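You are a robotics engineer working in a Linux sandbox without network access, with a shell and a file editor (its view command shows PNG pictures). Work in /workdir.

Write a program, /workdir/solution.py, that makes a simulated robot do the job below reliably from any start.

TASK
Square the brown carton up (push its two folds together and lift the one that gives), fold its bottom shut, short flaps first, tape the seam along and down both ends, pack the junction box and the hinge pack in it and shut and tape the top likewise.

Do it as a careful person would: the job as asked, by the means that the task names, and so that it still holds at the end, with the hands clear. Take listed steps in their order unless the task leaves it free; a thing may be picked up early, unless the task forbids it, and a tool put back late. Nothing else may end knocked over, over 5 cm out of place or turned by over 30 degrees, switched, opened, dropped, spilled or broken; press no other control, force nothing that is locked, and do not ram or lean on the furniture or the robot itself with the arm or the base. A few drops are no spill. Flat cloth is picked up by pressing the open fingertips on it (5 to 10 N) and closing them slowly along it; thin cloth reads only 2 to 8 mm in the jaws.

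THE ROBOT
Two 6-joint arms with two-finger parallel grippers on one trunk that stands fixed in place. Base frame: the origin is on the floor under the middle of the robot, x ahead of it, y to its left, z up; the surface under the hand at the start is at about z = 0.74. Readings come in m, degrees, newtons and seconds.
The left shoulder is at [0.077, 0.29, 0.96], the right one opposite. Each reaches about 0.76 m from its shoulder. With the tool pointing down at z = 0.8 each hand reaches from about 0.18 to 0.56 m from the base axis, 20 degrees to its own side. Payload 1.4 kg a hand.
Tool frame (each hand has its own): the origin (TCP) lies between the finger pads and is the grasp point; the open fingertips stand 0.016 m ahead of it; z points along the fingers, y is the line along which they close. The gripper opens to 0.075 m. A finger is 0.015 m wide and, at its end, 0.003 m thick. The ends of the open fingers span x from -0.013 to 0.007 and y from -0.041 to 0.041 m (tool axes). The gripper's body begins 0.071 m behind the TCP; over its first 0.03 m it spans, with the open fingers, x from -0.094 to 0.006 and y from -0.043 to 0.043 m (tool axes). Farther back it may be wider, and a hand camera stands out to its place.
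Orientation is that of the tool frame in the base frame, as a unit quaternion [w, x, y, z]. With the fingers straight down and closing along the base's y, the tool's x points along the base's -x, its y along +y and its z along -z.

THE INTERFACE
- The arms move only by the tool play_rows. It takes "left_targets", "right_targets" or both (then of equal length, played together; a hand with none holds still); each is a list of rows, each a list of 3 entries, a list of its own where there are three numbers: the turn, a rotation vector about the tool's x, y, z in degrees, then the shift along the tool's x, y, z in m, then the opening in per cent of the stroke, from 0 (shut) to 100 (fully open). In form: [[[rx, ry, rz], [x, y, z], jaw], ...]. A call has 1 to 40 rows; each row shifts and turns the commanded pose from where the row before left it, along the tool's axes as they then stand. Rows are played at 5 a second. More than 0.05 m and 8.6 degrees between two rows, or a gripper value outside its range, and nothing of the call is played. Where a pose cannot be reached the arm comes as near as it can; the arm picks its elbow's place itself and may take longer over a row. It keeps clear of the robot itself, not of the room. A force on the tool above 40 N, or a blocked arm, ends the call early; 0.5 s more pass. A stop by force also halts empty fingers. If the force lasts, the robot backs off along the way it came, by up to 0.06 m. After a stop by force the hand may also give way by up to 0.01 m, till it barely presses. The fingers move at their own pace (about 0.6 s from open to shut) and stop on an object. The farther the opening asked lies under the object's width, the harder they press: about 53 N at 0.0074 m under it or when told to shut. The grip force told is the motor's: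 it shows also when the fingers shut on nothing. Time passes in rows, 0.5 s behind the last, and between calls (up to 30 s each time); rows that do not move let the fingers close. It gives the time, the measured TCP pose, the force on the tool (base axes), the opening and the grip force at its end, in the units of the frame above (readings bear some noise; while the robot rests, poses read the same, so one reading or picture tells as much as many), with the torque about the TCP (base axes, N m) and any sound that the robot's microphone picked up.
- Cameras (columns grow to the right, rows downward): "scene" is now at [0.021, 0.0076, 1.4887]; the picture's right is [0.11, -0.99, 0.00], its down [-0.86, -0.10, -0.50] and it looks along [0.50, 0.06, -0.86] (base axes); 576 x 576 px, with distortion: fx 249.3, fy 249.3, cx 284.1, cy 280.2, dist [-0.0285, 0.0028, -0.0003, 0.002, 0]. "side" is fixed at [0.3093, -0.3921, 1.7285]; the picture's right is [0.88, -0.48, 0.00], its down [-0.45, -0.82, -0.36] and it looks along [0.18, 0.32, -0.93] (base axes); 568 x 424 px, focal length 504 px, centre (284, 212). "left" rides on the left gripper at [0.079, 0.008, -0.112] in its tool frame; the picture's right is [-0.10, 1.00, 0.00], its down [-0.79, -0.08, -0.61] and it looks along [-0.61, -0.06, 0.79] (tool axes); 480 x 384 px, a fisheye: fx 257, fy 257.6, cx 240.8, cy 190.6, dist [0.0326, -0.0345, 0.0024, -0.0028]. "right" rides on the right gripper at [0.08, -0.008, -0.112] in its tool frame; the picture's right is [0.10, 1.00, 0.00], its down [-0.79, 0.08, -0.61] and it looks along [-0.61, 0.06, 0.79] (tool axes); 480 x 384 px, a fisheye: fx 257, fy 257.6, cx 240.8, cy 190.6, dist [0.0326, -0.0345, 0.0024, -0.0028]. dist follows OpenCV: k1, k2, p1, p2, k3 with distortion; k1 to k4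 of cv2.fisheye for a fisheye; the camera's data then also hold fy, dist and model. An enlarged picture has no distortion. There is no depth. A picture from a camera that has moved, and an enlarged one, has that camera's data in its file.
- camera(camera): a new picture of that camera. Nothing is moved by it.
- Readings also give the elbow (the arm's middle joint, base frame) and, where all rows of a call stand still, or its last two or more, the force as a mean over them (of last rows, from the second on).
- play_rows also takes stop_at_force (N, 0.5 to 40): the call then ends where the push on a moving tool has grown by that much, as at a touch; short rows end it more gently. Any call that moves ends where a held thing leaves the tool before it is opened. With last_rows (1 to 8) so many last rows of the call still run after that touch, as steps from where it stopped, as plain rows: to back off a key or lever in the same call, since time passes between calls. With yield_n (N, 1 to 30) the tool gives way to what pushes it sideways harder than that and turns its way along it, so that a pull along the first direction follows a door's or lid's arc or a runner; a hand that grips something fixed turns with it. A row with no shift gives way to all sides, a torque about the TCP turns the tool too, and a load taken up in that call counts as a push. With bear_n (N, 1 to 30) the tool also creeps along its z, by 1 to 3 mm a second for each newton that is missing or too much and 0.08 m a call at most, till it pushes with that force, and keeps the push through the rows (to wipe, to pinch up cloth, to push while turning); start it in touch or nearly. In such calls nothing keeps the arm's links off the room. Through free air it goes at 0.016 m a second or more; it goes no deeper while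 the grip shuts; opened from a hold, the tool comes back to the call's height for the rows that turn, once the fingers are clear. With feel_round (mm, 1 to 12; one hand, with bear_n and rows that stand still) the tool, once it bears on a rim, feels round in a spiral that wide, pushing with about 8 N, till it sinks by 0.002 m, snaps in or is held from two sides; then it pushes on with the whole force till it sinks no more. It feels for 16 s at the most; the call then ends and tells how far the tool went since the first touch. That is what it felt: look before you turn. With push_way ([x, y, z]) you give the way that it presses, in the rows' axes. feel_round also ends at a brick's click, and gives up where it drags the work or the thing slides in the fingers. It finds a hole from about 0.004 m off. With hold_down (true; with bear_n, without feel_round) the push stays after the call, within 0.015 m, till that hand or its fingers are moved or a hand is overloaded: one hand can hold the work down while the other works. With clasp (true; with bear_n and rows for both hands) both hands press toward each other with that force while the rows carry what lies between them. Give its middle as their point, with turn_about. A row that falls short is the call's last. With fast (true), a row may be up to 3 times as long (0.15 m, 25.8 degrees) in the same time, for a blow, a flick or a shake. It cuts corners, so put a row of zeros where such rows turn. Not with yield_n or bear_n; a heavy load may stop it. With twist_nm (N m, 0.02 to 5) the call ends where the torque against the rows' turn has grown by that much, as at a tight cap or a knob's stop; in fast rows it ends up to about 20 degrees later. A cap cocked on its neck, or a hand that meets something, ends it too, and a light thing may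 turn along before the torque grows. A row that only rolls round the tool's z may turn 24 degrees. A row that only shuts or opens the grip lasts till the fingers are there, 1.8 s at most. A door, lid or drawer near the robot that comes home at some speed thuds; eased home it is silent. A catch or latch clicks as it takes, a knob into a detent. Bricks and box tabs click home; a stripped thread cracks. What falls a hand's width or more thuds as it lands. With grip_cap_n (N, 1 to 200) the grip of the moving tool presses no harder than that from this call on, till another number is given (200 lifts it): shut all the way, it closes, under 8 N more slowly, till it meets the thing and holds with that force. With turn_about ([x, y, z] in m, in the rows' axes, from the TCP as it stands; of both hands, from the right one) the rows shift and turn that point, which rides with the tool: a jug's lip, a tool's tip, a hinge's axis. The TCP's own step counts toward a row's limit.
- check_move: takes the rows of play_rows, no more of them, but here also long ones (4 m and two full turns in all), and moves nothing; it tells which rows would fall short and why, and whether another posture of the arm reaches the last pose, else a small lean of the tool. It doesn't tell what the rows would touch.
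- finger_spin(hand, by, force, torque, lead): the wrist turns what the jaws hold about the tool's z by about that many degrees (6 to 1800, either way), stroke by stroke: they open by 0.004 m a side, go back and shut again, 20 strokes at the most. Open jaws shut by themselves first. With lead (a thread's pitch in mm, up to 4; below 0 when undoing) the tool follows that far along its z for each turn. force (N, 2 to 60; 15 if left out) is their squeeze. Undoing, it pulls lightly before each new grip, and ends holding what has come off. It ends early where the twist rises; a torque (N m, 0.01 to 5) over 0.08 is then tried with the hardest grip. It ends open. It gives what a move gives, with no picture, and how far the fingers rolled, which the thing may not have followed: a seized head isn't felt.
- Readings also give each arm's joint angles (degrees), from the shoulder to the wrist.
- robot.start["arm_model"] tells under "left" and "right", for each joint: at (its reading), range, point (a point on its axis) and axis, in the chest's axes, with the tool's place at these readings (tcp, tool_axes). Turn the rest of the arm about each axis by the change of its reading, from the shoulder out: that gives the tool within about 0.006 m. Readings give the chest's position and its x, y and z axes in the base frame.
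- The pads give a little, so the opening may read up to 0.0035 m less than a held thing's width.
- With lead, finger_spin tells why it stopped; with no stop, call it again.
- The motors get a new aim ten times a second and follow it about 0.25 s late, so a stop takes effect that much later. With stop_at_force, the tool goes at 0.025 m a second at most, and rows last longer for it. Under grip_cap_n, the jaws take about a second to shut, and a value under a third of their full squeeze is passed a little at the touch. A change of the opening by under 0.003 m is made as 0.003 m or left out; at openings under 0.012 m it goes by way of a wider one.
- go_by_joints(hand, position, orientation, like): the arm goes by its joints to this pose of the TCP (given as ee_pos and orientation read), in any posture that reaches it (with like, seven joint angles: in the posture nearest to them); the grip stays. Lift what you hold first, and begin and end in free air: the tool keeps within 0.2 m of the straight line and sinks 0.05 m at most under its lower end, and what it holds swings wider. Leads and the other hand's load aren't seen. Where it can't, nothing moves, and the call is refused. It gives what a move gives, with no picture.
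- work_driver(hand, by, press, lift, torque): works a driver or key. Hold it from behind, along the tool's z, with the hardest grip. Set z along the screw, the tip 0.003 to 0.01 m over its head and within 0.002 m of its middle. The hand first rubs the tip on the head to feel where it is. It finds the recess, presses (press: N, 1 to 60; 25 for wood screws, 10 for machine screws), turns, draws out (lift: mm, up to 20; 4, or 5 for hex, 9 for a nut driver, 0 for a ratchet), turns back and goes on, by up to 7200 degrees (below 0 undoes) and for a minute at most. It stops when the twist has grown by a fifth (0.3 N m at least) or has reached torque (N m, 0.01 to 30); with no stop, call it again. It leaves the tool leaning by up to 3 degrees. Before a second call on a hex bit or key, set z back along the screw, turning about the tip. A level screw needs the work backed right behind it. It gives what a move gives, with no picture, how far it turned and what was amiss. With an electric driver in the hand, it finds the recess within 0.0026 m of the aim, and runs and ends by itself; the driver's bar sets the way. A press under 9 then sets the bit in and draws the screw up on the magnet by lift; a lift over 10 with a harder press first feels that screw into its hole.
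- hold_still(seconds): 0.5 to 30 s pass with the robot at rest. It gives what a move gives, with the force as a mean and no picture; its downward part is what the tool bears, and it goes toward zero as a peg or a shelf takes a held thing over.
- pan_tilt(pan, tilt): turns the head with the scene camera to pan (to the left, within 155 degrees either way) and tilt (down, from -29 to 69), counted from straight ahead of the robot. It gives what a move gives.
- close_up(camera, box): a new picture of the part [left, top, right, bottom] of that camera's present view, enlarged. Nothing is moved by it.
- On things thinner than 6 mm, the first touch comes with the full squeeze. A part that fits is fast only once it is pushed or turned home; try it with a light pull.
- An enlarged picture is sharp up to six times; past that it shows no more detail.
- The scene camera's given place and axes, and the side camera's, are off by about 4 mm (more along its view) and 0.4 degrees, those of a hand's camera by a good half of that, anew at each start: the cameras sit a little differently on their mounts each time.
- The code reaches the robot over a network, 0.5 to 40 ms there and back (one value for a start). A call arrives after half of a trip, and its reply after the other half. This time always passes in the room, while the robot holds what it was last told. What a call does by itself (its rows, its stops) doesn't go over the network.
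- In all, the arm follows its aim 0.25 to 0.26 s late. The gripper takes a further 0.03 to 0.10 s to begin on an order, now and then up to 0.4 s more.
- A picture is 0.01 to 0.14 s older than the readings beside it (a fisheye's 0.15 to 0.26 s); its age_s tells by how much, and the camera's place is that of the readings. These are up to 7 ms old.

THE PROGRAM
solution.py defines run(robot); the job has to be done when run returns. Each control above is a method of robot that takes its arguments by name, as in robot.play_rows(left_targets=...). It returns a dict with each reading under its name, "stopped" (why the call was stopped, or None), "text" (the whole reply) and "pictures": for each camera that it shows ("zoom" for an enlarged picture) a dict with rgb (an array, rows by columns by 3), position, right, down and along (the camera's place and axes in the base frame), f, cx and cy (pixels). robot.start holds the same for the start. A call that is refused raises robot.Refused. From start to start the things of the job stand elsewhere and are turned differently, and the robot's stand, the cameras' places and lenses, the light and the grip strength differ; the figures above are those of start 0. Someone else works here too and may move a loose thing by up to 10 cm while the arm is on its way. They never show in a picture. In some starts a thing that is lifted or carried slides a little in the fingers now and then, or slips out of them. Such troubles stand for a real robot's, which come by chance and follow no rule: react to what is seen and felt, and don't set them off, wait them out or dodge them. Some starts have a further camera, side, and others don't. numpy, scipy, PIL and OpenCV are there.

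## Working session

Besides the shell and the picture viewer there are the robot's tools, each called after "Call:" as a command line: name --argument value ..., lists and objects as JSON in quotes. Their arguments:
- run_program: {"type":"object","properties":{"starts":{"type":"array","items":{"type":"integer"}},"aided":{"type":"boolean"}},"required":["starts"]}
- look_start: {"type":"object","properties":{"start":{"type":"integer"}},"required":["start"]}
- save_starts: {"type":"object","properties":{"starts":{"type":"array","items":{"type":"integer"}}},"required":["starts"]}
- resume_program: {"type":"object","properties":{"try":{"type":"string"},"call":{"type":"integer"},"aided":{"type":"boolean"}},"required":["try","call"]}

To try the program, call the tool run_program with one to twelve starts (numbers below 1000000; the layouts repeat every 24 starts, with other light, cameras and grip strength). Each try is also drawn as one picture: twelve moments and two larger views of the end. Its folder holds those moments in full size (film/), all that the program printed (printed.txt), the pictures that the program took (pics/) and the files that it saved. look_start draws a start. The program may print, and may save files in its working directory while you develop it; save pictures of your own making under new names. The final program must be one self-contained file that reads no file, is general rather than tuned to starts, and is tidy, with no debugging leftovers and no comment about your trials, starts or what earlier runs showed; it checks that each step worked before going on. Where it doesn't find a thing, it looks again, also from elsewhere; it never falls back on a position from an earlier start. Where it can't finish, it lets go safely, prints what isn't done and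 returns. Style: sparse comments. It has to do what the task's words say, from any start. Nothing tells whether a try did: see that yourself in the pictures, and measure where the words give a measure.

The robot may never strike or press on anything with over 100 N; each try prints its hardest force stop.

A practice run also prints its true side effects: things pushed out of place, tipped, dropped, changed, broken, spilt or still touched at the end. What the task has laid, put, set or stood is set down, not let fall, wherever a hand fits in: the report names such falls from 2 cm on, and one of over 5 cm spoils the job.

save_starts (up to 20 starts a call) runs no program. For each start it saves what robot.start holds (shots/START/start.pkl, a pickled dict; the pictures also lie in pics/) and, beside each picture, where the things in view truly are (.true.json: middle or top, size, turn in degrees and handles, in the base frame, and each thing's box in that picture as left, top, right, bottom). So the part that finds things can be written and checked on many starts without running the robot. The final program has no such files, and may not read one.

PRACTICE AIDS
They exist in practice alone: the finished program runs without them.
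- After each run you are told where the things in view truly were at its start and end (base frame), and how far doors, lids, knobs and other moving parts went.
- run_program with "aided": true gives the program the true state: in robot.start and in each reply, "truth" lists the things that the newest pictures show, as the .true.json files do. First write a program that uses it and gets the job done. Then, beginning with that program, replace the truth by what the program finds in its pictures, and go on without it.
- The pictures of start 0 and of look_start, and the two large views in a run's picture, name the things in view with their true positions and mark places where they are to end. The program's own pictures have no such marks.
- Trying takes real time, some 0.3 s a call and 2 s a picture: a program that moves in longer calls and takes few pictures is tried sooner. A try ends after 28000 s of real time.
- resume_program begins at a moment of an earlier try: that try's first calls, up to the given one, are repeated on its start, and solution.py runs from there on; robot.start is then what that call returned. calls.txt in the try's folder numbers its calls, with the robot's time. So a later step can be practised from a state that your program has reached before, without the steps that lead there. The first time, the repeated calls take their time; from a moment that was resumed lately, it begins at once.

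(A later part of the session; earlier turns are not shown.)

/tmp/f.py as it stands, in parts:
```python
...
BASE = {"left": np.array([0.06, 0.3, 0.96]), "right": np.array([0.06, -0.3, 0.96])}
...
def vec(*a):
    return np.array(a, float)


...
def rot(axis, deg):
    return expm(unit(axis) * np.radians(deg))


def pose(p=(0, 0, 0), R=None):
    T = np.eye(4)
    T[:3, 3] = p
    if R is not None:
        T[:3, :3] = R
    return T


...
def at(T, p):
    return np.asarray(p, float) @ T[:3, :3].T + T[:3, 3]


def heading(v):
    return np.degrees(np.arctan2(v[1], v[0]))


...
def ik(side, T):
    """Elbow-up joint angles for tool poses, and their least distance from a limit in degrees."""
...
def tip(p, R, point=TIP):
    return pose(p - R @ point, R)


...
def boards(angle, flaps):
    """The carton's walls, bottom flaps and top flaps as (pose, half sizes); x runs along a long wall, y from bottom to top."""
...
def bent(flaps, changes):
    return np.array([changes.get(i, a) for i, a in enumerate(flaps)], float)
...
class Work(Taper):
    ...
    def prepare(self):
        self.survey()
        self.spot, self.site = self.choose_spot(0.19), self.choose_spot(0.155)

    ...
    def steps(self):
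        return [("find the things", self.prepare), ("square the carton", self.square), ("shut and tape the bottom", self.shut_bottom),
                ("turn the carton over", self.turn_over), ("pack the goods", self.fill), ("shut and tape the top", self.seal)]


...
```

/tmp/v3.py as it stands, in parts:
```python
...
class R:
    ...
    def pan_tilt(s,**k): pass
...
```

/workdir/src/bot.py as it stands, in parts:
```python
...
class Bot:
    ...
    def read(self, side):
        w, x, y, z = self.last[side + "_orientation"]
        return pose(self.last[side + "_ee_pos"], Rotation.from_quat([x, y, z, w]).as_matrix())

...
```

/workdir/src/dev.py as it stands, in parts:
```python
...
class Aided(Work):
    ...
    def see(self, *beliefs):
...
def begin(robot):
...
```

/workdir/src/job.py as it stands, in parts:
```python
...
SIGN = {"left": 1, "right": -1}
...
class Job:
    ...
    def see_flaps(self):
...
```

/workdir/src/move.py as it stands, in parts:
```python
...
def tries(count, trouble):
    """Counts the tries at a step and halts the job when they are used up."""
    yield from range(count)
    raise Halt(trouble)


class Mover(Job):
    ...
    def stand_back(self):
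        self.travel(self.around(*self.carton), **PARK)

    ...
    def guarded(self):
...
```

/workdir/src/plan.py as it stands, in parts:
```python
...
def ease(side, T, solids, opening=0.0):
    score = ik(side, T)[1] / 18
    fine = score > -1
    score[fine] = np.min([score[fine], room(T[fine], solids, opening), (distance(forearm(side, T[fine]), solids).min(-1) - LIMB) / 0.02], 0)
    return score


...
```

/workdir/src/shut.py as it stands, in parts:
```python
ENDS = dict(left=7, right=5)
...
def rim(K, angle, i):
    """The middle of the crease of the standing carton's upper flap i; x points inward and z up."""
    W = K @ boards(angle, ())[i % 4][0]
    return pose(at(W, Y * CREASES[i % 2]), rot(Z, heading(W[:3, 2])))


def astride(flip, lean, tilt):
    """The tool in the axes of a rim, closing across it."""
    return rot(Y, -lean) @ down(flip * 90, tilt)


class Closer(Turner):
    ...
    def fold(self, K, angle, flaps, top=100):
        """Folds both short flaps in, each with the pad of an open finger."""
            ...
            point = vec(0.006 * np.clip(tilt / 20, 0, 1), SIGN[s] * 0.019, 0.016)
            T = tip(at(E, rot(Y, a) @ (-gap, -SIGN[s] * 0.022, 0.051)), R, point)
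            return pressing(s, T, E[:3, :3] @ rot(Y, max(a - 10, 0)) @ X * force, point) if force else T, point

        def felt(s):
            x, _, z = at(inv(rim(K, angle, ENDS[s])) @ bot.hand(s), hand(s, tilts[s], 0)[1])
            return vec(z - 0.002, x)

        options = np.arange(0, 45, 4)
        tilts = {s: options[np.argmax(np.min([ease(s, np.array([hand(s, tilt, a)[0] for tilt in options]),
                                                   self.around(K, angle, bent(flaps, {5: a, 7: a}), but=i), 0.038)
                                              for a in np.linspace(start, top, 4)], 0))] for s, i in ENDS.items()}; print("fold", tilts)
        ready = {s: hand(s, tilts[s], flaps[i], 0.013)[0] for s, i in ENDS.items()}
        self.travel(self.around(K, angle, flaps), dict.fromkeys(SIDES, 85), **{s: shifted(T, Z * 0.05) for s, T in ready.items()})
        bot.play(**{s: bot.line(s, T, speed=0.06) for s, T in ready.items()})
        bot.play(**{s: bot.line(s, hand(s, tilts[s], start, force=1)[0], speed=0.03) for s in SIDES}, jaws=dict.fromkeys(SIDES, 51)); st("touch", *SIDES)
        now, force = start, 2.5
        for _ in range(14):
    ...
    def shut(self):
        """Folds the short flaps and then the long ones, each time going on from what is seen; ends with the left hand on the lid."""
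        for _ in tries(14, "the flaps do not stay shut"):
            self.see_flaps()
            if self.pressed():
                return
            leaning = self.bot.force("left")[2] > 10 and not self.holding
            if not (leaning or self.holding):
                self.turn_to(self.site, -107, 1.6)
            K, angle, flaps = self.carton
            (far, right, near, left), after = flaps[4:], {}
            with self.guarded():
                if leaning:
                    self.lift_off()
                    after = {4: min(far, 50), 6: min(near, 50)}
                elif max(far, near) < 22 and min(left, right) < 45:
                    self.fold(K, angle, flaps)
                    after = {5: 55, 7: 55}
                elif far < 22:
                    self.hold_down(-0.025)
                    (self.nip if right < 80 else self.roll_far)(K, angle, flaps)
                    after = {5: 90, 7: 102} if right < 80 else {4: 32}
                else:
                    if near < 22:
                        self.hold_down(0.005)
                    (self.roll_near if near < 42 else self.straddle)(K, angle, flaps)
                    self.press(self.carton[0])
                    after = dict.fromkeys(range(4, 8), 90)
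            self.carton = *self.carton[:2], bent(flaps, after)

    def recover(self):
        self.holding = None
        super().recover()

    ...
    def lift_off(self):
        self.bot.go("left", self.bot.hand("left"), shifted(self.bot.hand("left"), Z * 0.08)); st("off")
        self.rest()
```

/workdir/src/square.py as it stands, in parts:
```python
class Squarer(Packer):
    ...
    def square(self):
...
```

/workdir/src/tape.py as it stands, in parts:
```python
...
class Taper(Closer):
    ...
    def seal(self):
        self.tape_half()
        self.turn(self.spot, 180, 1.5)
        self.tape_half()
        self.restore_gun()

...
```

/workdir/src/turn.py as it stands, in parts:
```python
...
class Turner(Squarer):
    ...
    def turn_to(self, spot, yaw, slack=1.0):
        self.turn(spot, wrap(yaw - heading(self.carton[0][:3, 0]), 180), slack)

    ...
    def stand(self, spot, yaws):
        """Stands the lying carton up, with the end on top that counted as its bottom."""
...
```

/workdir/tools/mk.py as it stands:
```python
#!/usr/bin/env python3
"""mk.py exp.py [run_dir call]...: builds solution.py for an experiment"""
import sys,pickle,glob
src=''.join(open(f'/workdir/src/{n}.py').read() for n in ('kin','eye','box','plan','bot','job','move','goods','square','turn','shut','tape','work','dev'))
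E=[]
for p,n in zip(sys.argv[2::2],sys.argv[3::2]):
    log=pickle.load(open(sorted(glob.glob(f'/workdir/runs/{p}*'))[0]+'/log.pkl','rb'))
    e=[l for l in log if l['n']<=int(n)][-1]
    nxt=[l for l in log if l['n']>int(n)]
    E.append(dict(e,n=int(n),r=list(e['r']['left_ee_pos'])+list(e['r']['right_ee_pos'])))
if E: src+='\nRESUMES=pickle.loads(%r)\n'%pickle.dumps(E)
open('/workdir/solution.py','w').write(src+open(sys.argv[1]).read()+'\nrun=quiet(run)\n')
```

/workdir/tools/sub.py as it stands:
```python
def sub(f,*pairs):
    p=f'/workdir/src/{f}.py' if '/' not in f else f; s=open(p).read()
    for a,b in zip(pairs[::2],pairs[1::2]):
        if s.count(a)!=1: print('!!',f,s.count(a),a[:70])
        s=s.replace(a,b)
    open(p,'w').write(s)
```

```bash
cd /workdir && cat runs/160_*/out.txt | cut -c1-250; ls runs/160_*/pics
```

```text
2 now K539,-67,862 ypr-114,0,-90 a90 f6,0,-17,62,-1,0,2,-1 L-55,-69,-10 F-1,3,12 o38 R45,-24,-19 F1,0,5 o38
left [24.4, 33.8, 0.0, 87.5, 4.0, 70.4, 28.5] 49.0 [ 0.5455 -0.0034  0.9425] [ 0.56 -0.62 -0.54]
right [13.6, 35.0, 0.0, 82.6, 39.4, 70.5, 44.9] 42.0 [ 0.5006 -0.1064  0.9004] [ 0.28  0.41 -0.87]
183_zoom.json
183_zoom.png
184_scene.json
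184_scene.png
185_side.json
185_side.png
```

```bash
cd /workdir && grep -n "^def ease" -A8 src/plan.py; grep -n "^def room" -A8 src/plan.py; grep -n "^def clearance" -A14 src/plan.py; grep -n "def turn_to" -A14 src/turn.py; cat > /tmp/m.py <<'E'
exec(''.join(open(f'/workdir/src/{n}.py').read() for n in ('kin','eye','box','plan','bot','job','move','goods','square','turn','shut','tape','work')))
np.set_printoptions(linewidth=200,suppress=True,precision=2)
for x,y,yaw in ((0.547,-0.067,-114),(0.547,-0.08,-107),(0.536,-0.089,-98),(0.48,-0.04,-107)):
    K=pose((x,y,0.858),rot(Z,yaw)@rot(X,-90)); angle=90; flaps=np.array([0,0,0,0,-15,0,0,0.])
    def hand(s, tilt, a, gap=0.002):
        E = rim(K, angle, ENDS[s])
        R = E[:3, :3] @ astride(SIGN[s], np.interp(a, (0, 60), (25, 35)), tilt)
        point = vec(0.006 * np.clip(tilt / 20, 0, 1), SIGN[s] * 0.019, 0.016)
        return tip(at(E, rot(Y, a) @ (-gap, -SIGN[s] * 0.022, 0.051)), R, point)
    print(x,y,yaw)
    for a in (0,100):
        Ts=np.array([hand('left',t,a) for t in np.arange(0,45,4)])
        sol=[(K @ P, half) for n, (P, half) in enumerate(boards(angle, bent(flaps,{5:a,7:a}))) if n - 4 != 7]
        print(a,'ik',ik('left',Ts)[1].round(),'ease',ease('left',Ts,sol,0.038))
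E
python3 /tmp/m.py
```

```text
50:def ease(side, T, solids, opening=0.0):
51-    score = ik(side, T)[1] / 18
52-    fine = score > -1
53-    score[fine] = np.min([score[fine], room(T[fine], solids, opening), (distance(forearm(side, T[fine]), solids).min(-1) - LIMB) / 0.02], 0)
54-    return score
55-
56-
57-def clearance(side, T, solids, opening, cargo):
58-    points = np.r_[hull(opening)[0], [TIP + Y * opening / 2, TIP - Y * opening / 2], cargo]
33:def room(T, solids, opening=0.0):
34-    """The hand's clearance at poses T; 1 is ample, 0 is a touch."""
35-    points, need = hull(opening)
36-    return (distance(carried(T, points), solids) / need).min(-1)
37-
38-
39-def forearm(side, T):
40-    """The middles of balls of radius LIMB that fill the forearm and the wrist."""
41-    q = ik(side, T)[0]
57:def clearance(side, T, solids, opening, cargo):
58-    points = np.r_[hull(opening)[0], [TIP + Y * opening / 2, TIP - Y * opening / 2], cargo]
59-    return np.minimum(distance(carried(T, points), solids).min(-1), distance(forearm(side, T), solids).min(-1) - LIMB)
60-
61-
62-def tips(p, R, point=TIP):
63-    T = np.tile(np.eye(4), (len(R), 1, 1))
64-    T[:, :3, :3], T[:, :3, 3] = R, p - R @ point
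65-    return T
66-
67-
68-def touch(p, normal, R):
69-    """The pose in which the shut fingertips touch a face at p."""
70-    return tip(p + normal * (abs(normal @ R) @ (0.006, 0.003, 0)), R)
71-
143:    def turn_to(self, spot, yaw, slack=1.0):
144-        self.turn(spot, wrap(yaw - heading(self.carton[0][:3, 0]), 180), slack)
145-
146-    def upright(self):
147-        return self.carton[0][2, 1] > 0.7
148-
149-    def stand(self, spot, yaws):
150-        """Stands the lying carton up, with the end on top that counted as its bottom."""
151-        self.carton = upended(*self.carton)
152-        for _ in tries(4, "the carton does not stand up"):
153-            lying = self.carton
154-            with self.guarded():
155-                self.tip_up(*lying, spot, yaws)
156-            self.see(self.carton, lying)
157-            if self.upright():
0.547 -0.067 -114
0 ik [-54. -46. -38. -29. -21. -12.  -3.   6.  16.  25.  34.  43.] ease [-2.99 -2.54 -2.09 -1.62 -1.15 -0.67 -0.16  0.13  0.04  0.04  0.03 -0.01]
100 ik [-46. -37. -29. -20. -11.  -2.   8.  17.  26.  35.  43.  51.] ease [-2.56 -2.07 -1.59 -1.09 -0.6  -0.1  -0.06 -0.1  -0.14 -0.1  -0.12 -0.15]
0.547 -0.08 -107
0 ik [-44. -36. -28. -19. -11.  -3.   6.  15.  24.  33.  42.  50.] ease [-2.45 -2.   -1.55 -1.08 -0.62 -0.14  0.19  0.13  0.04  0.04  0.03 -0.01]
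100 ik [-37. -28. -19. -10.  -2.   7.  16.  25.  33.  42.  49.  57.] ease [-2.03 -1.55 -1.06 -0.57 -0.09 -0.06 -0.06 -0.1  -0.14 -0.1  -0.26 -0.24]
0.536 -0.089 -98
0 ik [-26. -18. -10.  -2.   6.  14.  23.  31.  39.  47.  55.  63.] ease [-1.42 -0.98 -0.54 -0.09  0.28  0.24  0.19  0.13  0.04  0.04  0.03 -0.01]
100 ik [-18. -10.  -1.   7.  15.  23.  31.  39.  47.  54.  61.  67.] ease [-1.   -0.54 -0.39 -0.25 -0.13 -0.06 -0.06 -0.1  -0.14 -0.26 -0.39 -0.39]
0.48 -0.04 -107
0 ik [-7.  0.  9. 17. 25. 34. 43. 52. 61. 70. 68. 63.] ease [-0.41  0.03  0.29  0.31  0.28  0.24  0.19  0.13  0.04  0.04  0.03 -0.01]
100 ik [ 1. 10. 19. 28. 36. 45. 54. 62. 64. 67. 62. 58.] ease [-0.43 -0.3  -0.17 -0.07 -0.08 -0.06 -0.06 -0.1  -0.14 -0.1  -0.25 -0.23]
```

```bash
cd /workdir && python3 - <<'E'
import glob,re,collections,numpy as np
R=collections.defaultdict(list)
for f in sorted(glob.glob('runs/1[2-5]*/out.txt')):
    t=open(f).read()
    for m in re.finditer(r"fold \{'left': np.int64\((\d+)\), 'right': np.int64\((\d+)\)\}(.*?)released(.*?)\nflaps \[(.*?)\]",t,re.S):
        fl=[float(x) for x in m[5].split()]
        F=re.findall(r"L\S+ F\S+,\S+,(\S+) o",m[3])
        R[int(m[1])].append((fl[3],fl[1],float(F[-1]) if F else np.nan,int(m[2])))
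for k in sorted(R):
    a=np.array(R[k]); print(k,len(a),'left',a[:,0].min(),np.median(a[:,0]),'right',a[:,1].min(),np.median(a[:,1]),'n<45',(a[:,:2].min(1)<45).sum(),'Fz',np.nanmax(a[:,2]),np.nanmedian(a[:,2]),'rt',sorted(set(a[:,3].astype(int).tolist())))
E
sed -n 1,32p src/plan.py
```

```text
8 1 left 51.0 51.0 right 57.0 57.0 n<45 0 Fz 5.0 5.0 rt [8]
12 16 left 51.0 54.0 right 54.0 57.0 n<45 0 Fz 7.0 6.0 rt [4, 8, 12]
16 41 left 48.0 54.0 right 51.0 57.0 n<45 0 Fz 6.0 5.0 rt [4, 8, 12, 16]
20 63 left 51.0 54.0 right 54.0 54.0 n<45 0 Fz 7.0 5.0 rt [8, 12, 16]
24 20 left 51.0 54.0 right 51.0 54.0 n<45 0 Fz 6.0 5.0 rt [8, 12]
28 2 left 51.0 52.5 right 54.0 55.5 n<45 0 Fz 6.0 5.5 rt [8, 12]
32 1 left 42.0 42.0 right 63.0 63.0 n<45 1 Fz 14.0 14.0 rt [8]
44 2 left 42.0 42.0 right 63.0 63.0 n<45 2 Fz 10.0 10.0 rt [8]
LIMB = 0.04
CUBE = np.array([(x, y, z) for x in (-1, 1) for y in (-1, 1) for z in (-1, 1)])
ATTITUDES = np.array([down(yaw, lean, toward) for lean in range(0, 95, 10)
                      for toward in np.linspace(-180, 180, 1 + round(30 * np.sin(np.radians(lean))), endpoint=False)
                      for yaw in range(-180, 180, 15)])


def hull(opening):
    """Points on the hand in tool axes, and the room that each should have."""
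    points = []
    for s in (-1, 1):
        for d in (0.012, 0.027, 0.042, 0.058, 0.074):
            points += [(x, s * (opening / 2 + 0.003 + 0.31 * d), 0.016 - d) for x in np.linspace(0.006, -0.004 - 1.23 * d, 2 + int(d / 0.018))]
        points += [(x, s * y, z) for x in (-0.094, -0.06, -0.027, 0.006) for y in (0.015, 0.043) for z in (-0.073, -0.097)]
        points += [(x, s * 0.018, z) for x in (0.035, 0.068, 0.1) for z in (-0.107, -0.137)]
    points += [(x - 0.044, y, z) for x, y in zip(*arc(0.034, np.arange(0, 360, 60))) for z in (-0.13, -0.165, -0.195)]
    points = np.array(points)
    return points, np.minimum(0.22 * np.hypot(points[:, 0], points[:, 2] - 0.016), 0.02)


def carried(T, points):
    return points @ np.swapaxes(T[..., :3, :3], -1, -2) + T[..., None, :3, 3]


def distance(points, solids):
    least = np.full(points.shape[:-1], np.inf)
    for P, half in solids:
        d = abs(at(inv(P), points)) - half
        least = np.minimum(least, np.linalg.norm(np.maximum(d, 0), axis=-1) + np.minimum(d.max(-1), 0))
    return least
```

```bash
cd /workdir && python3 - <<'E'
exec(open('tools/sub.py').read())
sub('/workdir/src/shut.py','options = np.arange(0, 45, 4)\n','options = np.arange(0, 29, 4)  # tilted farther, the finger rides on the near flap\n')
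E
cat > exp/e78.py <<'E'
CAP=330
def run(robot):
    b,j=begin(robot)
    try:
        j.prepare(); j.square(); j.stand(j.site + X * 0.01, (-106, -98)); j.turn_to(j.site+(0.008,0.012,0),-115,0.6); j.see_flaps(); print("STOOD", b.robot.n)
        K,a,f=j.carton; print(K[:2,3],heading(K[:3,0]))
        with j.guarded(): j.fold(K,a,f)
        j.carton=K,a,bent(f,{5:55,7:55})
        j.shut(); print("SHUT", b.robot.n); j.lift_off()
    except Halt as e: print('HALT',e); j.recover(); j.see()
    finally:
        j.stand_back(); robot.pan_tilt(pan=120,tilt=0)
E
python3 tools/mk.py exp/e78.py
```

```text
(no output)
```

Call:
run_program --starts '[223,31,55]' --aided true

```text
start 223: the program ran to its end; ended at 511 s after 256 calls; force stops 0; side effects: none; picture: runs/161_start223/film.png
truly, at the start (base frame, m): junction box middle [0.502, -0.074, 0.767], turned 105.0 degrees; brown carton inside top [0.494, -0.283, 0.82], turned -92.0 degrees; hinge pack middle [0.654, -0.031, 0.763], turned 84.0 degrees; brown carton back bottom flap middle [0.447, -0.422, 0.757], turned to 0.0 degrees (shut 90.0, open 0.0); brown carton front bottom flap middle [0.452, -0.282, 0.748], turned to 0.0 degrees (shut 90.0, open 0.0); brown carton left bottom flap middle [0.457, -0.252, 0.754], turned to 0.0 degrees (shut 90.0, open 0.0); brown carton back wall middle [0.528, -0.425, 0.757], turned to 178.0 degrees (shut 90.0, open 0.0); brown carton left wall middle [0.535, -0.255, 0.754], turned to 2.0 degrees (shut 90.0, open 0.0); brown carton back top flap middle [0.609, -0.428, 0.757], turned to 0.0 degrees (shut 90.0, open 0.0); brown carton front top flap middle [0.615, -0.288, 0.748], turned to 0.0 degrees (shut 90.0, open 0.0); brown carton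 left top flap middle [0.612, -0.258, 0.754], turned to 0.0 degrees (shut 90.0, open 0.0); red tape gun middle [0.501, -0.681, 0.775], turned -18.0 degrees
truly, at the end (base frame, m): brown carton middle [0.448, -0.032, 0.863], turned -118.0 degrees; junction box middle [0.624, 0.188, 0.767], turned 167.0 degrees; brown carton inside top [0.511, -0.066, 0.902], turned -118.0 degrees; hinge pack middle [0.575, 0.108, 0.763], turned 160.0 degrees
truly, parts that move: brown carton back bottom flap turns from 90 (shut) to 0 (open) degrees: 0 at the start, -40 to 90.3 on the way, 49.9 at the end; brown carton front bottom flap turns from 90 (shut) to 0 (open) degrees: 0 at the start, -4.4 to 90.3 on the way, 49.8 at the end; brown carton left bottom flap turns from 90 (shut) to 0 (open) degrees: 0 at the start, 0 to 102.7 on the way, 86.7 at the end; brown carton back wall turns from 90 (shut) to 0 (open) degrees: 178 at the start, 45 to 178 on the way, 90.1 at the end; brown carton left wall turns from 90 (shut) to 0 (open) degrees: 2 at the start, 2 to 135 on the way, 89.9 at the end; brown carton back top flap turns from 90 (shut) to 0 (open) degrees: 0 at the start, -0.2 to 2.4 on the way, 0.5 at the end; brown carton front top flap turns from 90 (shut) to 0 (open) degrees: 0 at the start, -1 to 17.6 on the way, 5.5 at the end; brown carton left top flap turns from 90 (shut) to 0 (open) degrees: 0 at the start, -1.2 to 0.5 on the way, 0.1 at the end

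start 31: the program ran to its end; ended at 389 s after 197 calls; force stops 0; side effects: none; picture: runs/161_start31/film.png
truly, at the start (base frame, m): brown carton middle [0.485, -0.274, 0.735], turned -92.0 degrees; junction box middle [0.453, -0.063, 0.754], turned 105.0 degrees; brown carton inside top [0.445, -0.272, 0.807], turned -92.0 degrees; hinge pack middle [0.606, -0.019, 0.75], turned 84.0 degrees; brown carton left bottom flap middle [0.409, -0.241, 0.741], turned to 0.0 degrees (shut 90.0, open 0.0); brown carton front bottom flap middle [0.403, -0.271, 0.735], turned to 0.0 degrees (shut 90.0, open 0.0); brown carton left wall middle [0.486, -0.244, 0.741], turned to 2.0 degrees (shut 90.0, open 0.0); brown carton back bottom flap middle [0.398, -0.41, 0.744], turned to 0.0 degrees (shut 90.0, open 0.0); brown carton back wall middle [0.479, -0.414, 0.744], turned to 178.0 degrees (shut 90.0, open 0.0); brown carton left top flap middle [0.563, -0.247, 0.741], turned to 0.0 degrees (shut 90.0, open 0.0); brown carton front top flap middle [0.566, -0.277, 0.735], turned to 0.0 degrees (shut 90.0, open 0.0); brown carton back top flap middle [0.56, -0.417, 0.744], turned to 0.0 degrees (shut 90.0, open 0.0)
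truly, at the end (base frame, m): brown carton middle [0.431, -0.008, 0.85], turned -113.0 degrees; junction box middle [0.514, 0.22, 0.754], turned 170.0 degrees; brown carton inside top [0.498, -0.036, 0.889], turned -113.0 degrees; hinge pack middle [0.63, 0.185, 0.75], turned 169.0 degrees
truly, parts that move: brown carton left bottom flap turns from 90 (shut) to 0 (open) degrees: 0 at the start, 0 to 101.7 on the way, 88.5 at the end; brown carton front bottom flap turns from 90 (shut) to 0 (open) degrees: 0 at the start, -1.2 to 90.3 on the way, 48.8 at the end; brown carton left wall turns from 90 (shut) to 0 (open) degrees: 2 at the start, 2 to 135 on the way, 87.5 at the end; brown carton back bottom flap turns from 90 (shut) to 0 (open) degrees: 0 at the start, -28.1 to 90.3 on the way, 49.7 at the end; brown carton back wall turns from 90 (shut) to 0 (open) degrees: 178 at the start, 45 to 178 on the way, 92.5 at the end; brown carton left top flap turns from 90 (shut) to 0 (open) degrees: 0 at the start, -3.4 to 0 on the way, -0.5 at the end; brown carton front top flap turns from 90 (shut) to 0 (open) degrees: 0 at the start, 0 to 4 on the way, 1.5 at the end; brown carton back top flap turns from 90 (shut) to 0 (open) degrees: 0 at the start, -3.5 to 1.2 on the way, -0.2 at the end

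start 55: the program ran to its end; ended at 470 s after 237 calls; force stops 0; side effects: none; picture: runs/161_start55/film.png
truly, at the start (base frame, m): brown carton middle [0.533, -0.285, 0.747], turned -92.0 degrees; junction box middle [0.502, -0.074, 0.766], turned 105.0 degrees; brown carton inside top [0.494, -0.283, 0.818], turned -92.0 degrees; hinge pack middle [0.654, -0.031, 0.762], turned 84.0 degrees; brown carton left bottom flap middle [0.457, -0.252, 0.753], turned to 0.0 degrees (shut 90.0, open 0.0); brown carton front bottom flap middle [0.452, -0.282, 0.747], turned to 0.0 degrees (shut 90.0, open 0.0); brown carton back bottom flap middle [0.447, -0.422, 0.756], turned to 0.0 degrees (shut 90.0, open 0.0); brown carton left wall middle [0.535, -0.255, 0.753], turned to 2.0 degrees (shut 90.0, open 0.0); brown carton back wall middle [0.528, -0.425, 0.756], turned to 178.0 degrees (shut 90.0, open 0.0); brown carton left top flap middle [0.612, -0.258, 0.753], turned to 0.0 degrees (shut 90.0, open 0.0); brown carton front top flap middle [0.615, -0.288, 0.747], turned to 0.0 degrees (shut 90.0, open 0.0); brown carton back top flap middle [0.609, -0.428, 0.756], turned to 0.0 degrees (shut 90.0, open 0.0)
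truly, at the end (base frame, m): brown carton middle [0.46, -0.031, 0.861], turned -113.0 degrees; junction box middle [0.668, 0.161, 0.766], turned 167.0 degrees; brown carton inside top [0.526, -0.06, 0.901], turned -113.0 degrees; hinge pack middle [0.546, 0.206, 0.762], turned 169.0 degrees
truly, parts that move: brown carton left bottom flap turns from 90 (shut) to 0 (open) degrees: 0 at the start, 0 to 90 on the way, 86.6 at the end; brown carton front bottom flap turns from 90 (shut) to 0 (open) degrees: 0 at the start, -3.2 to 90.3 on the way, 49.5 at the end; brown carton back bottom flap turns from 90 (shut) to 0 (open) degrees: 0 at the start, -37.1 to 90.3 on the way, 48.9 at the end; brown carton left wall turns from 90 (shut) to 0 (open) degrees: 2 at the start, 2 to 135 on the way, 89.9 at the end; brown carton back wall turns from 90 (shut) to 0 (open) degrees: 178 at the start, 45 to 178 on the way, 90.1 at the end; brown carton left top flap turns from 90 (shut) to 0 (open) degrees: 0 at the start, -2.1 to 0 on the way, -1.4 at the end; brown carton front top flap turns from 90 (shut) to 0 (open) degrees: 0 at the start, -0.4 to 18.4 on the way, 6.3 at the end; brown carton back top flap turns from 90 (shut) to 0 (open) degrees: 0 at the start, -2.1 to 0.9 on the way, 0.6 at the end
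```

```bash
cd /workdir && for d in runs/161_*; do echo == $d; sed -n '/^STOOD/,$p' $d/out.txt | grep -E -B1 "released|fold \{" | cut -c1-150;  sed -n '/^STOOD/,$p' $d/out.txt | grep -E "^flaps|SHUT|HALT|!" | cut -c1-80| tr '\n' ' '; echo; done
```

```text
== runs/161_start223
[ 0.542  -0.0619] -112.6387263163267
fold {'left': np.int64(28), 'right': np.int64(8)}
--
184 fold 113 6.0 f-4,123,-19,103,2,1,0,0 L-58,-47,-21 F4,-1,9 o37 R39,-23,-16 F1,0,4 o38
!l-5 !l-8 187 released K538,-72,863 ypr-117,0,-90 a92 f-1,71,-19,58,0,1,1,0 L-55,-139,-23 F1,-1,-2 o37 R29,-132,-17 F-5,-1,-2 o38
!l-17 !l-5 174 touch L-88,-85,-23 F2,0,-1 o43 R78,-97,-12 F-5,-2,-2 o38 !l-5 !l-8 187 released K538,-72,863 ypr-117,0,-90 a92 f-1,71,-19,58,0,1,1,0 L-55 flaps [-24.  84.   0.  54.] flaps [ 3. 78. -3. 81.] flaps [ 3. 75. -3. 81.] flaps [ 3. 90. -3. 81.] flaps [33. 90. -3. 90.] !! route left 5.5 18 !l-39 226 over L-73,-125,20 F1,0,1 o75 !l-8 !l-14 !l-20 !l-26 !l-32 !l-29 !l-25 227 astride f62,89,38,88,1,1,0,0 L-74,- flaps [45. 90. 21. 90.] flaps [45. 90. 21. 90.] !l-7 !l-11 !l-15 235 off K517,-68,862 ypr-119,0,-90 a89 f40,89,40,86,6,1,1,0 flaps [42. 90. 30. 90.] flaps [42. 90. 30. 90.] !l-20 245 over L-74,-122,17 F-6,2,-1 o75 !l-6 !l-8 !l-11 !l-13 !l-10 !l-8 246 astride L-73,-84,14 F-5,1,0 o75 flaps [90. 90. 90. 90.] SHUT 252 !l-6 !l-10 !l-14 253 off f50,89,50,87,6,1,0,0 
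== runs/161_start31
[ 0.5097 -0.0312] -111.71762010106379
fold {'left': np.int64(24), 'right': np.int64(12)}
--
153 fold 99 1.8 f-1,102,-8,101,0,1,0,0 L-50,-41,-8 F-1,2,6 o38 R33,-42,-17 F0,-1,4 o38
156 released f-1,58,-8,57,1,1,0,0 L-49,-137,-8 F-6,2,-3 o38 R35,-135,-19 F0,0,-1 o39
flaps [-9. 57.  0. 57.] flaps [-9. 93.  0. 90.] flaps [30. 90.  0. 90.] flaps [90. 90. 90. 90.] SHUT 193 
== runs/161_start55
[ 0.5428 -0.0533] -113.64517111315124
fold {'left': np.int64(28), 'right': np.int64(8)}
--
167 fold 95 3.8 f-3,108,-12,85,0,1,0,-1 L-44,-62,-16 F4,0,8 o37 R39,-45,-21 F0,-1,5 o38
!l-6 170 released K543,-61,861 ypr-117,0,-90 a92 f-2,62,-12,48,0,1,1,-1 L-47,-146,-16 F1,0,-2 o37 R35,-142,-25 F-6,-2,-3 o38
!l-15 158 touch L-83,-103,-21 F4,0,2 o46 R81,-103,-18 F-6,-2,-2 o38 !l-6 170 released K543,-61,861 ypr-117,0,-90 a92 f-2,62,-12,48,0,1,1,-1 L-47,-14 flaps [-12.  60.   0.  45.] flaps [-12.  63.  -3.  87.] flaps [-12.  90.  -3.  87.] flaps [30. 90.  0. 90.] !! route left 4.8 21 !l-30 207 over L-68,-131,13 F-6,2,-1 o75 !l-6 !l-10 !l-15 !l-19 !l-24 !l-21 !l-18 !l-16 208 astride f62,91,38,88,1,1,0,-1 flaps [45. 90. 15. 90.] flaps [45. 90. 15. 90.] !l-7 !l-11 !l-15 216 off K529,-61,861 ypr-115,0,-90 a89 f42,91,39,87,8,1,-1,-1 flaps [45. 90. 24. 90.] flaps [45. 90. 24. 90.] !l-15 226 over L-69,-132,15 F-3,0,0 o75 !l-5 !l-7 !l-8 !l-6 227 astride L-68,-92,10 F0,0,0 o75 flaps [90. 90. 90. 90.] SHUT 233 !l-8 !l-12 234 off K526,-60,861 ypr-113,0,-90 a90 f50,91,49,87,6,1,1,-1 
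```

```bash
cd /workdir && sed -n '/    def turn(/,/def upright/p' src/turn.py | cut -c1-200; grep -h "^spot" runs/1[2-5]*/out.txt | tr -d '[]' | awk '{d=sqrt(($5-0.06)^2+($6-0.3)^2); printf "%.2f\n", d}' | sort | uniq -c; grep -n "turn_to\|self.turn(" src/*.py | cut -c1-140; for f in runs/1[2-5]*/out.txt; do if grep -q "DONE shut and tape the top" $f; then echo "$(grep -h '^spot' $f | tr -d '[]' | awk '{d=sqrt(($5-0.06)^2+($6-0.3)^2); printf "%.3f", d}') $(grep -o '!l-[0-9]*' $f | wc -l) $(basename $(dirname $f))"; fi; done | sort | tail -8
```

```text
    def turn(self, spot, by, slack=1.0):
        """Turns the standing carton, and slides it back to the spot while its corners stand right for that."""
        K, angle, flaps = self.carton
        for n in tries(16, "the carton does not turn"):
            yaw, tried, loose = heading(K[:3, 0]), 0, slack + n // 10
            away = np.linalg.norm((spot[:2] - K[:2, 3]) / (0.025, 0.045)) > loose or K[0, 3] < min(spot[0], 0.435) - 0.012 * loose
            turned, slant = abs(by) < 7 * loose, wrap(yaw - CORNERED, 180)
            if turned and not away:
                return
            due = away and -21 < slant < 35
            with self.guarded():
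                if due and (abs(slant) < 8 or min(ik(s, cornering(s, K[:3, 3], yaw, gap))[1] for s in SIDES for gap in (0, 0.055)) > -2):
                    tried = np.clip(slant + by, -17, 25) - slant
                    self.centre(K, angle, flaps, spot, tried)
                else:
                    tried = self.stroke(K, angle, flaps, -slant if turned or due else by)
            K, angle, flaps = self.see()
            by -= tried + wrap(heading(K[:3, 0]) - yaw - tried, 180)

    def topple(self, K, angle, flaps):
        """Lays the upside-down carton on its side: the left hand tips it, the right one stops its foot and then lets it down."""
        bot = self.bot
        tall, wide = HEIGHT + CREASES[0] + FLAP, SHORT + 2 * BOARD
        foot = pose((*K[:2, 3], self.z), rot(Z, -90 + wrap(heading(K[:3, 0]), 180))) @ pose(X * wide / 2)
        tilted = lambda a: foot @ pose(R=rot(Y, a))
        solids = lambda a: self.around(tilted(a) @ inv(foot) @ K, angle, flaps)
        spots = dict(push=(vec(-wide, 0, tall - 0.025), -X), stop=(vec(0, 0, 0.006), X), catch=(vec(-0.095, 0, tall), Z))
        place = lambda name, a, gap: at(tilted(a), spots[name][0] + spots[name][1] * gap)
        L, _ = attitude("left", [(place("push", a, 0.004), solids(a)) for a in (0, 45)], like=down(-70, 55))
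        R, _ = attitude("right", [(place("stop", 0, 0.004), solids(20))], like=down(70, 58) @ rot(Z, -90))
        level = np.array([rot(tilted(68)[:3, 2], spin) @ down(heading(-foot[:3, 0]), lean) for spin in (0, -15, 15, -30, 30, -45, 45) for lean in (45, 35, 25)])
        C, _ = attitude("right", [(place("catch", a, 0.01), solids(a)) for a in (40, 75)], 0.05, like=level[0], among=level); print("catch", round(_, 2))
        finger = lambda name, a, gap=0.0: touch(place(name, a, gap), tilted(a)[:3, :3] @ spots[name][1], dict(push=L, stop=R, catch=C)[name])
        self.travel(solids(0), dict.fromkeys(SIDES, 0), left=finger("push", 0, 0.025), right=shifted(finger("stop", 0, 0.025), Z * 0.02))
        bot.play(left=bot.line("left", finger("push", 0, 0.008), speed=0.05),
                 right=bot.line("right", finger("stop", 0, 0.015), finger("stop", 0, 0.004), speed=0.05)); st("ready", *SIDES)
        self.carton = tilted(90) @ inv(foot) @ K, angle, flaps
        bot.play(left=[finger("push", a) for a in range(0, 23, 2)]); st("tilted", *SIDES)
        out = shifted(finger("stop", 0, 0.11), Z * 0.04)
        bot.go("right", out)
        bot.go("right", shifted(out, Z * 0.19), shifted(finger("catch", 60), Z * 0.05), finger("catch", 42, 0.008), jaw=66); st("catch", *SIDES)
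        bot.play(left=[finger("push", a) for a in range(24, 45, 2)]); st("tipped", *SIDES)
        for r in (range(42, 60, 3), range(60, 76, 3)):
            bot.play(left=bot.line("left", finger("push", 44, 0.04)), right=[finger("catch", a) for a in r]); st("down", *SIDES)
        bot.go("right", shifted(finger("catch", 75), foot[:3, 0] * 0.08 + Z * 0.01)); st("free", *SIDES)
        self.rest()

    def turn_to(self, spot, yaw, slack=1.0):
        self.turn(spot, wrap(yaw - heading(self.carton[0][:3, 0]), 180), slack)

    def upright(self):
      1 0.48
      6 0.49
      2 0.50
      2 0.52
      8 0.53
     73 0.54
      7 0.55
     16 0.56
      2 0.57
      1 0.58
      2 0.61
src/shut.py:112:                self.turn_to(self.site, -107, 1.6)
src/tape.py:155:        self.turn(self.spot, 180, 1.5)
src/turn.py:143:    def turn_to(self, spot, yaw, slack=1.0):
src/turn.py:144:        self.turn(spot, wrap(yaw - heading(self.carton[0][:3, 0]), 180), slack)
src/turn.py:162:            self.turn_to(self.spot + Y * 0.05, -177)
0.554 0 126_start102
0.556 0 144_start102
0.556 0 144_start123
0.556 0 144_start99
0.561 0 123_start78
0.574 0 121_start64
0.580 0 127_start112
0.611 1 121_start55
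```

```bash
cd /workdir && python3 - <<'E'
exec(open('tools/sub.py').read())
sub('/workdir/src/shut.py','''        for _ in tries(14, "the flaps do not stay shut"):
''','''        stretch = np.interp(np.linalg.norm(self.site[:2] - BASE["left"][:2]), (0.565, 0.6), (0, 1))
        for _ in tries(14, "the flaps do not stay shut"):
''','self.turn_to(self.site, -107, 1.6)','self.turn_to(self.site, -107 + 5 * stretch, 1.6 - 0.5 * stretch)')
E
cat > exp/e78.py <<'E'
def run(robot):
    b,j=begin(robot)
    try:
        j.prepare(); j.square(); j.stand(j.site + X * 0.01, (-106, -98)); j.turn_to(j.site+(0.008,0.012,0),-115,0.6); print("STOOD", b.robot.n)
        j.seal()
        for name,step in j.steps()[3:]:
            step(); print("DONE",name,b.robot.n,round(b.last["clock"]))
        j.stand_back(); j.see()
    except Halt as e: print('HALT',e); j.recover(); j.see()
    finally:
        robot.pan_tilt(pan=120,tilt=0)
E
python3 tools/mk.py exp/e78.py
```

```text
(no output)
```

Call:
run_program --starts '[223,55,112]' --aided true

```text
start 223: the program ran to its end; ended at 1176 s after 652 calls; force stops 0; side effects: none; picture: runs/162_start223/film.png
truly, at the start (base frame, m): junction box middle [0.502, -0.074, 0.767], turned 105.0 degrees; brown carton inside top [0.494, -0.283, 0.82], turned -92.0 degrees; hinge pack middle [0.654, -0.031, 0.763], turned 84.0 degrees; brown carton back bottom flap middle [0.447, -0.422, 0.757], turned to 0.0 degrees (shut 90.0, open 0.0); brown carton front bottom flap middle [0.452, -0.282, 0.748], turned to 0.0 degrees (shut 90.0, open 0.0); brown carton left bottom flap middle [0.457, -0.252, 0.754], turned to 0.0 degrees (shut 90.0, open 0.0); brown carton back wall middle [0.528, -0.425, 0.757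], turned to 178.0 degrees (shut 90.0, open 0.0); brown carton left wall middle [0.535, -0.255, 0.754], turned to 2.0 degrees (shut 90.0, open 0.0); brown carton back top flap middle [0.609, -0.428, 0.757], turned to 0.0 degrees (shut 90.0, open 0.0); brown carton front top flap middle [0.615, -0.288, 0.748], turned to 0.0 degrees (shut 90.0, open 0.0); brown carton left top flap middle [0.612, -0.258, 0.754], turned to 0.0 degrees (shut 90.0, open 0.0); red tape gun middle [0.501, -0.681, 0.775], turned -18.0 degrees
truly, at the end (base frame, m): brown carton middle [0.456, -0.049, 0.794], turned 76.0 degrees; junction box middle [0.484, -0.077, 0.774], turned -110.0 degrees; brown carton inside top [0.525, -0.067, 0.754], turned 76.0 degrees; hinge pack middle [0.555, -0.091, 0.769], turned -104.0 degrees
truly, parts that move: brown carton back bottom flap turns from 90 (shut) to 0 (open) degrees: 0 at the start, -40.9 to 90.3 on the way, 90 at the end; brown carton front bottom flap turns from 90 (shut) to 0 (open) degrees: 0 at the start, 0 to 90.3 on the way, 90 at the end; brown carton left bottom flap turns from 90 (shut) to 0 (open) degrees: 0 at the start, 0 to 96.1 on the way, 89.7 at the end; brown carton back wall turns from 90 (shut) to 0 (open) degrees: 178 at the start, 45 to 178 on the way, 90.8 at the end; brown carton left wall turns from 90 (shut) to 0 (open) degrees: 2 at the start, 2 to 135 on the way, 89.2 at the end; brown carton back top flap turns from 90 (shut) to 0 (open) degrees: 0 at the start, -1.9 to 90.3 on the way, 90.3 at the end; brown carton front top flap turns from 90 (shut) to 0 (open) degrees: 0 at the start, -5.8 to 90.4 on the way, 90.3 at the end; brown carton left top flap turns from 90 (shut) to 0 (open) degrees: 0 at the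 start, -1.6 to 105.7 on the way, 90 at the end

start 55: the program ran to its end; ended at 1309 s after 729 calls; force stops 0; side effects: none; picture: runs/162_start55/film.png
truly, at the start (base frame, m): brown carton middle [0.533, -0.285, 0.747], turned -92.0 degrees; junction box middle [0.502, -0.074, 0.766], turned 105.0 degrees; brown carton inside top [0.494, -0.283, 0.818], turned -92.0 degrees; hinge pack middle [0.654, -0.031, 0.762], turned 84.0 degrees; brown carton left bottom flap middle [0.457, -0.252, 0.753], turned to 0.0 degrees (shut 90.0, open 0.0); brown carton front bottom flap middle [0.452, -0.282, 0.747], turned to 0.0 degrees (shut 90.0, open 0.0); brown carton back bottom flap middle [0.447, -0.422, 0.756], turned to 0.0 degrees (shut 90.0, open 0.0); brown carton left wall middle [0.535, -0.255, 0.753], turned to 2.0 degrees (shut 90.0, open 0.0); brown carton back wall middle [0.528, -0.425, 0.756], turned to 178.0 degrees (shut 90.0, open 0.0); brown carton left top flap middle [0.612, -0.258, 0.753], turned to 0.0 degrees (shut 90.0, open 0.0); brown carton front top flap middle [0.615, -0.288, 0.747], turned to 0.0 degrees (shut 90.0, open 0.0); brown carton back top flap middle [0.609, -0.428, 0.756], turned to 0.0 degrees (shut 90.0, open 0.0)
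truly, at the end (base frame, m): brown carton middle [0.447, -0.052, 0.792], turned 79.0 degrees; junction box middle [0.477, -0.078, 0.772], turned -106.0 degrees; brown carton inside top [0.518, -0.066, 0.753], turned 79.0 degrees; hinge pack middle [0.549, -0.09, 0.768], turned -101.0 degrees
truly, parts that move: brown carton left bottom flap turns from 90 (shut) to 0 (open) degrees: 0 at the start, 0 to 95.2 on the way, 89.7 at the end; brown carton front bottom flap turns from 90 (shut) to 0 (open) degrees: 0 at the start, -2.6 to 90.4 on the way, 90 at the end; brown carton back bottom flap turns from 90 (shut) to 0 (open) degrees: 0 at the start, -42.3 to 90.4 on the way, 90 at the end; brown carton left wall turns from 90 (shut) to 0 (open) degrees: 2 at the start, 2 to 135 on the way, 88.5 at the end; brown carton back wall turns from 90 (shut) to 0 (open) degrees: 178 at the start, 45 to 178 on the way, 91.5 at the end; brown carton left top flap turns from 90 (shut) to 0 (open) degrees: 0 at the start, -1.5 to 98.9 on the way, 90 at the end; brown carton front top flap turns from 90 (shut) to 0 (open) degrees: 0 at the start, -5.7 to 90.4 on the way, 90.3 at the end; brown carton back top flap turns from 90 (shut) to 0 (open) degrees: 0 at the start, -2.3 to 90.4 on the way, 90.3 at the end

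start 112: the program ran to its end; ended at 1140 s after 646 calls; force stops 0; side effects: none; picture: runs/162_start112/film.png
truly, at the start (base frame, m): brown carton middle [0.519, -0.291, 0.738], turned -68.0 degrees; junction box middle [0.544, -0.055, 0.757], turned 119.0 degrees; brown carton inside top [0.482, -0.306, 0.81], turned -68.0 degrees; hinge pack middle [0.698, -0.039, 0.753], turned 114.0 degrees; brown carton left bottom flap middle [0.436, -0.292, 0.745], turned to 0.0 degrees (shut 90.0, open 0.0); brown carton front bottom flap middle [0.444, -0.322, 0.738], turned to 0.0 degrees (shut 90.0, open 0.0); brown carton left wall middle [0.508, -0.263, 0.745], turned to 2.0 degrees (shut 90.0, open 0.0); brown carton back bottom flap middle [0.496, -0.451, 0.747], turned to 0.0 degrees (shut 90.0, open 0.0); brown carton left top flap middle [0.58, -0.234, 0.745], turned to 0.0 degrees (shut 90.0, open 0.0); brown carton front top flap middle [0.595, -0.261, 0.738], turned to 0.0 degrees (shut 90.0, open 0.0); brown carton back wall middle [0.571, -0.421, 0.747], turned to 178.0 degrees (shut 90.0, open 0.0); brown carton back top flap middle [0.647, -0.391, 0.747], turned to 0.0 degrees (shut 90.0, open 0.0)
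truly, at the end (base frame, m): brown carton middle [0.421, -0.023, 0.784], turned 69.0 degrees; junction box middle [0.442, -0.054, 0.764], turned -109.0 degrees; brown carton inside top [0.488, -0.049, 0.744], turned 69.0 degrees; hinge pack middle [0.509, -0.077, 0.76], turned -108.0 degrees
truly, parts that move: brown carton left bottom flap turns from 90 (shut) to 0 (open) degrees: 0 at the start, 0 to 104.9 on the way, 89.7 at the end; brown carton front bottom flap turns from 90 (shut) to 0 (open) degrees: 0 at the start, -2.1 to 90.3 on the way, 90 at the end; brown carton left wall turns from 90 (shut) to 0 (open) degrees: 2 at the start, 2 to 135 on the way, 87.2 at the end; brown carton back bottom flap turns from 90 (shut) to 0 (open) degrees: 0 at the start, -39.6 to 90.4 on the way, 90 at the end; brown carton left top flap turns from 90 (shut) to 0 (open) degrees: 0 at the start, -2.3 to 100.6 on the way, 90 at the end; brown carton front top flap turns from 90 (shut) to 0 (open) degrees: 0 at the start, -5.9 to 90.4 on the way, 90.3 at the end; brown carton back wall turns from 90 (shut) to 0 (open) degrees: 178 at the start, 45 to 178 on the way, 92.8 at the end; brown carton back top flap turns from 90 (shut) to 0 (open) degrees: 0 at the start, -2.3 to 90.4 on the way, 90.3 at the end
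```

```bash
cd /workdir && for d in runs/162_*; do echo == $d; sed -n '/^STOOD/,$p' $d/out.txt | grep -oE "^flaps.*|HALT.*|DONE.*|!! .{0,40}|![lr]-[0-9]+|tab [0-9]+|^slid.*|^taped.*" | sed 's/flaps//; s/\.//g' | tr '\n' ' ' | tr -s ' '; echo; done
```

```text
== runs/162_start112
 [-12 0 0 0] [-12 0 0 0] !l-8 [-12 54 -3 57] [-12 90 -3 87] [33 90 -3 90] !l-8 taped 00 [90 90 90 90] slid [ -2 -13 -2] 054 tab 3 slid [ -0 -11 1] 031 taped 10 taped 10 taped 10 slid [ -2 -12 -3] 055 tab 4 slid [-1 -9 -1] 031 taped 10 DONE turn the carton over 379 686 !! again carton 08459308 DONE pack the goods 421 770 !! again carton 08440587 [ 0 0 -3 0] !! again carton 08286309 !r-8 !! again carton 084466845 [ 0 57 -3 54] [ 0 90 0 96] [33 90 0 90] taped 008 [90 90 90 90] slid [-2 -7 0] 056 tab 5 taped 10 taped 10 taped 10 slid [-2 -9 1] 055 tab 6 taped 10 DONE shut and tape the top 643 1134 
== runs/162_start223
 [-21 0 0 0] [-21 0 0 0] [-24 57 0 51] [-24 90 0 90] [30 90 3 90] !! stopped {'right': "row 1 (row 1: the arm !r-5 !r-25 taped 002 [90 90 90 90] slid [ -3 -10 3] 045 tab 4 slid [-2 -4 3] 032 taped 10 !! att right 034 taped 10 !! att left 023 !r-9 !r-13 !r-7 !r-12 !r-13 !r-15 !r-21 !r-27 taped 10 slid [-4 -3 3] 05 tab 4 slid [-5 -4 3] 032 taped 10 !! route left 31 -2 DONE turn the carton over 385 710 DONE pack the goods 423 794 [-3 0 -3 0] [-3 60 0 54] [ -3 90 0 102] [30 90 0 90] !r-6 taped 00 [90 90 90 90] slid [-2 -6 4] 048 tab 5 !! stopped stopped in row 10 (right hand): !! recover stopped in row 10 (right hand) !! moved tape gun taped 10 !! att left 039 !! att right 037 taped 10 taped 10 slid [-3 -2 4] 051 tab 5 taped 10 DONE shut and tape the top 649 1169 
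== runs/162_start55
 [-21 0 0 0] [-21 0 0 0] [-24 57 0 54] [-24 93 0 90] [33 90 0 90] !! stopped {'right': "row 1 (row 1: the arm !r-21 taped 008 [90 90 90 90] slid [-4 -6 3] 05 tab 3 slid [-5 -4 3] 03 taped 10 !! att right 037 !! att right 034 taped 10 !! att left 039 !! route left 35 0 !r-9 !r-12 !r-7 !r-11 !r-13 !r-15 !r-21 !r-27 taped 10 slid [ -4 -13 -0] 049 tab 4 slid [ -4 -10 1] 027 taped 10 !r-5 !r-6 DONE turn the carton over 400 726 DONE pack the goods 438 814 [-3 0 -3 0] [-3 57 0 54] [-3 90 0 96] [30 90 0 90] taped 00 [90 90 90 90] !! stopped stopped in row 8 (right hand): t !! recover stopped in row 8 (right hand): taped 10 taped 10 taped 00 [90 90 90 90] !! stopped stopped in row 7 (right hand): t !! recover stopped in row 7 (right hand): taped 10 taped 10 taped 00 [90 90 90 90] slid [-5 -5 3] 053 tab 5 taped 10 !! att right 022 !! route right 36 -1 !r-6 !r-8 !r-12 !r-16 !r-20 taped 10 taped 10 slid [-4 -3 4] 052 tab 6 taped 10 DONE shut and tape the top 726 1302 
```

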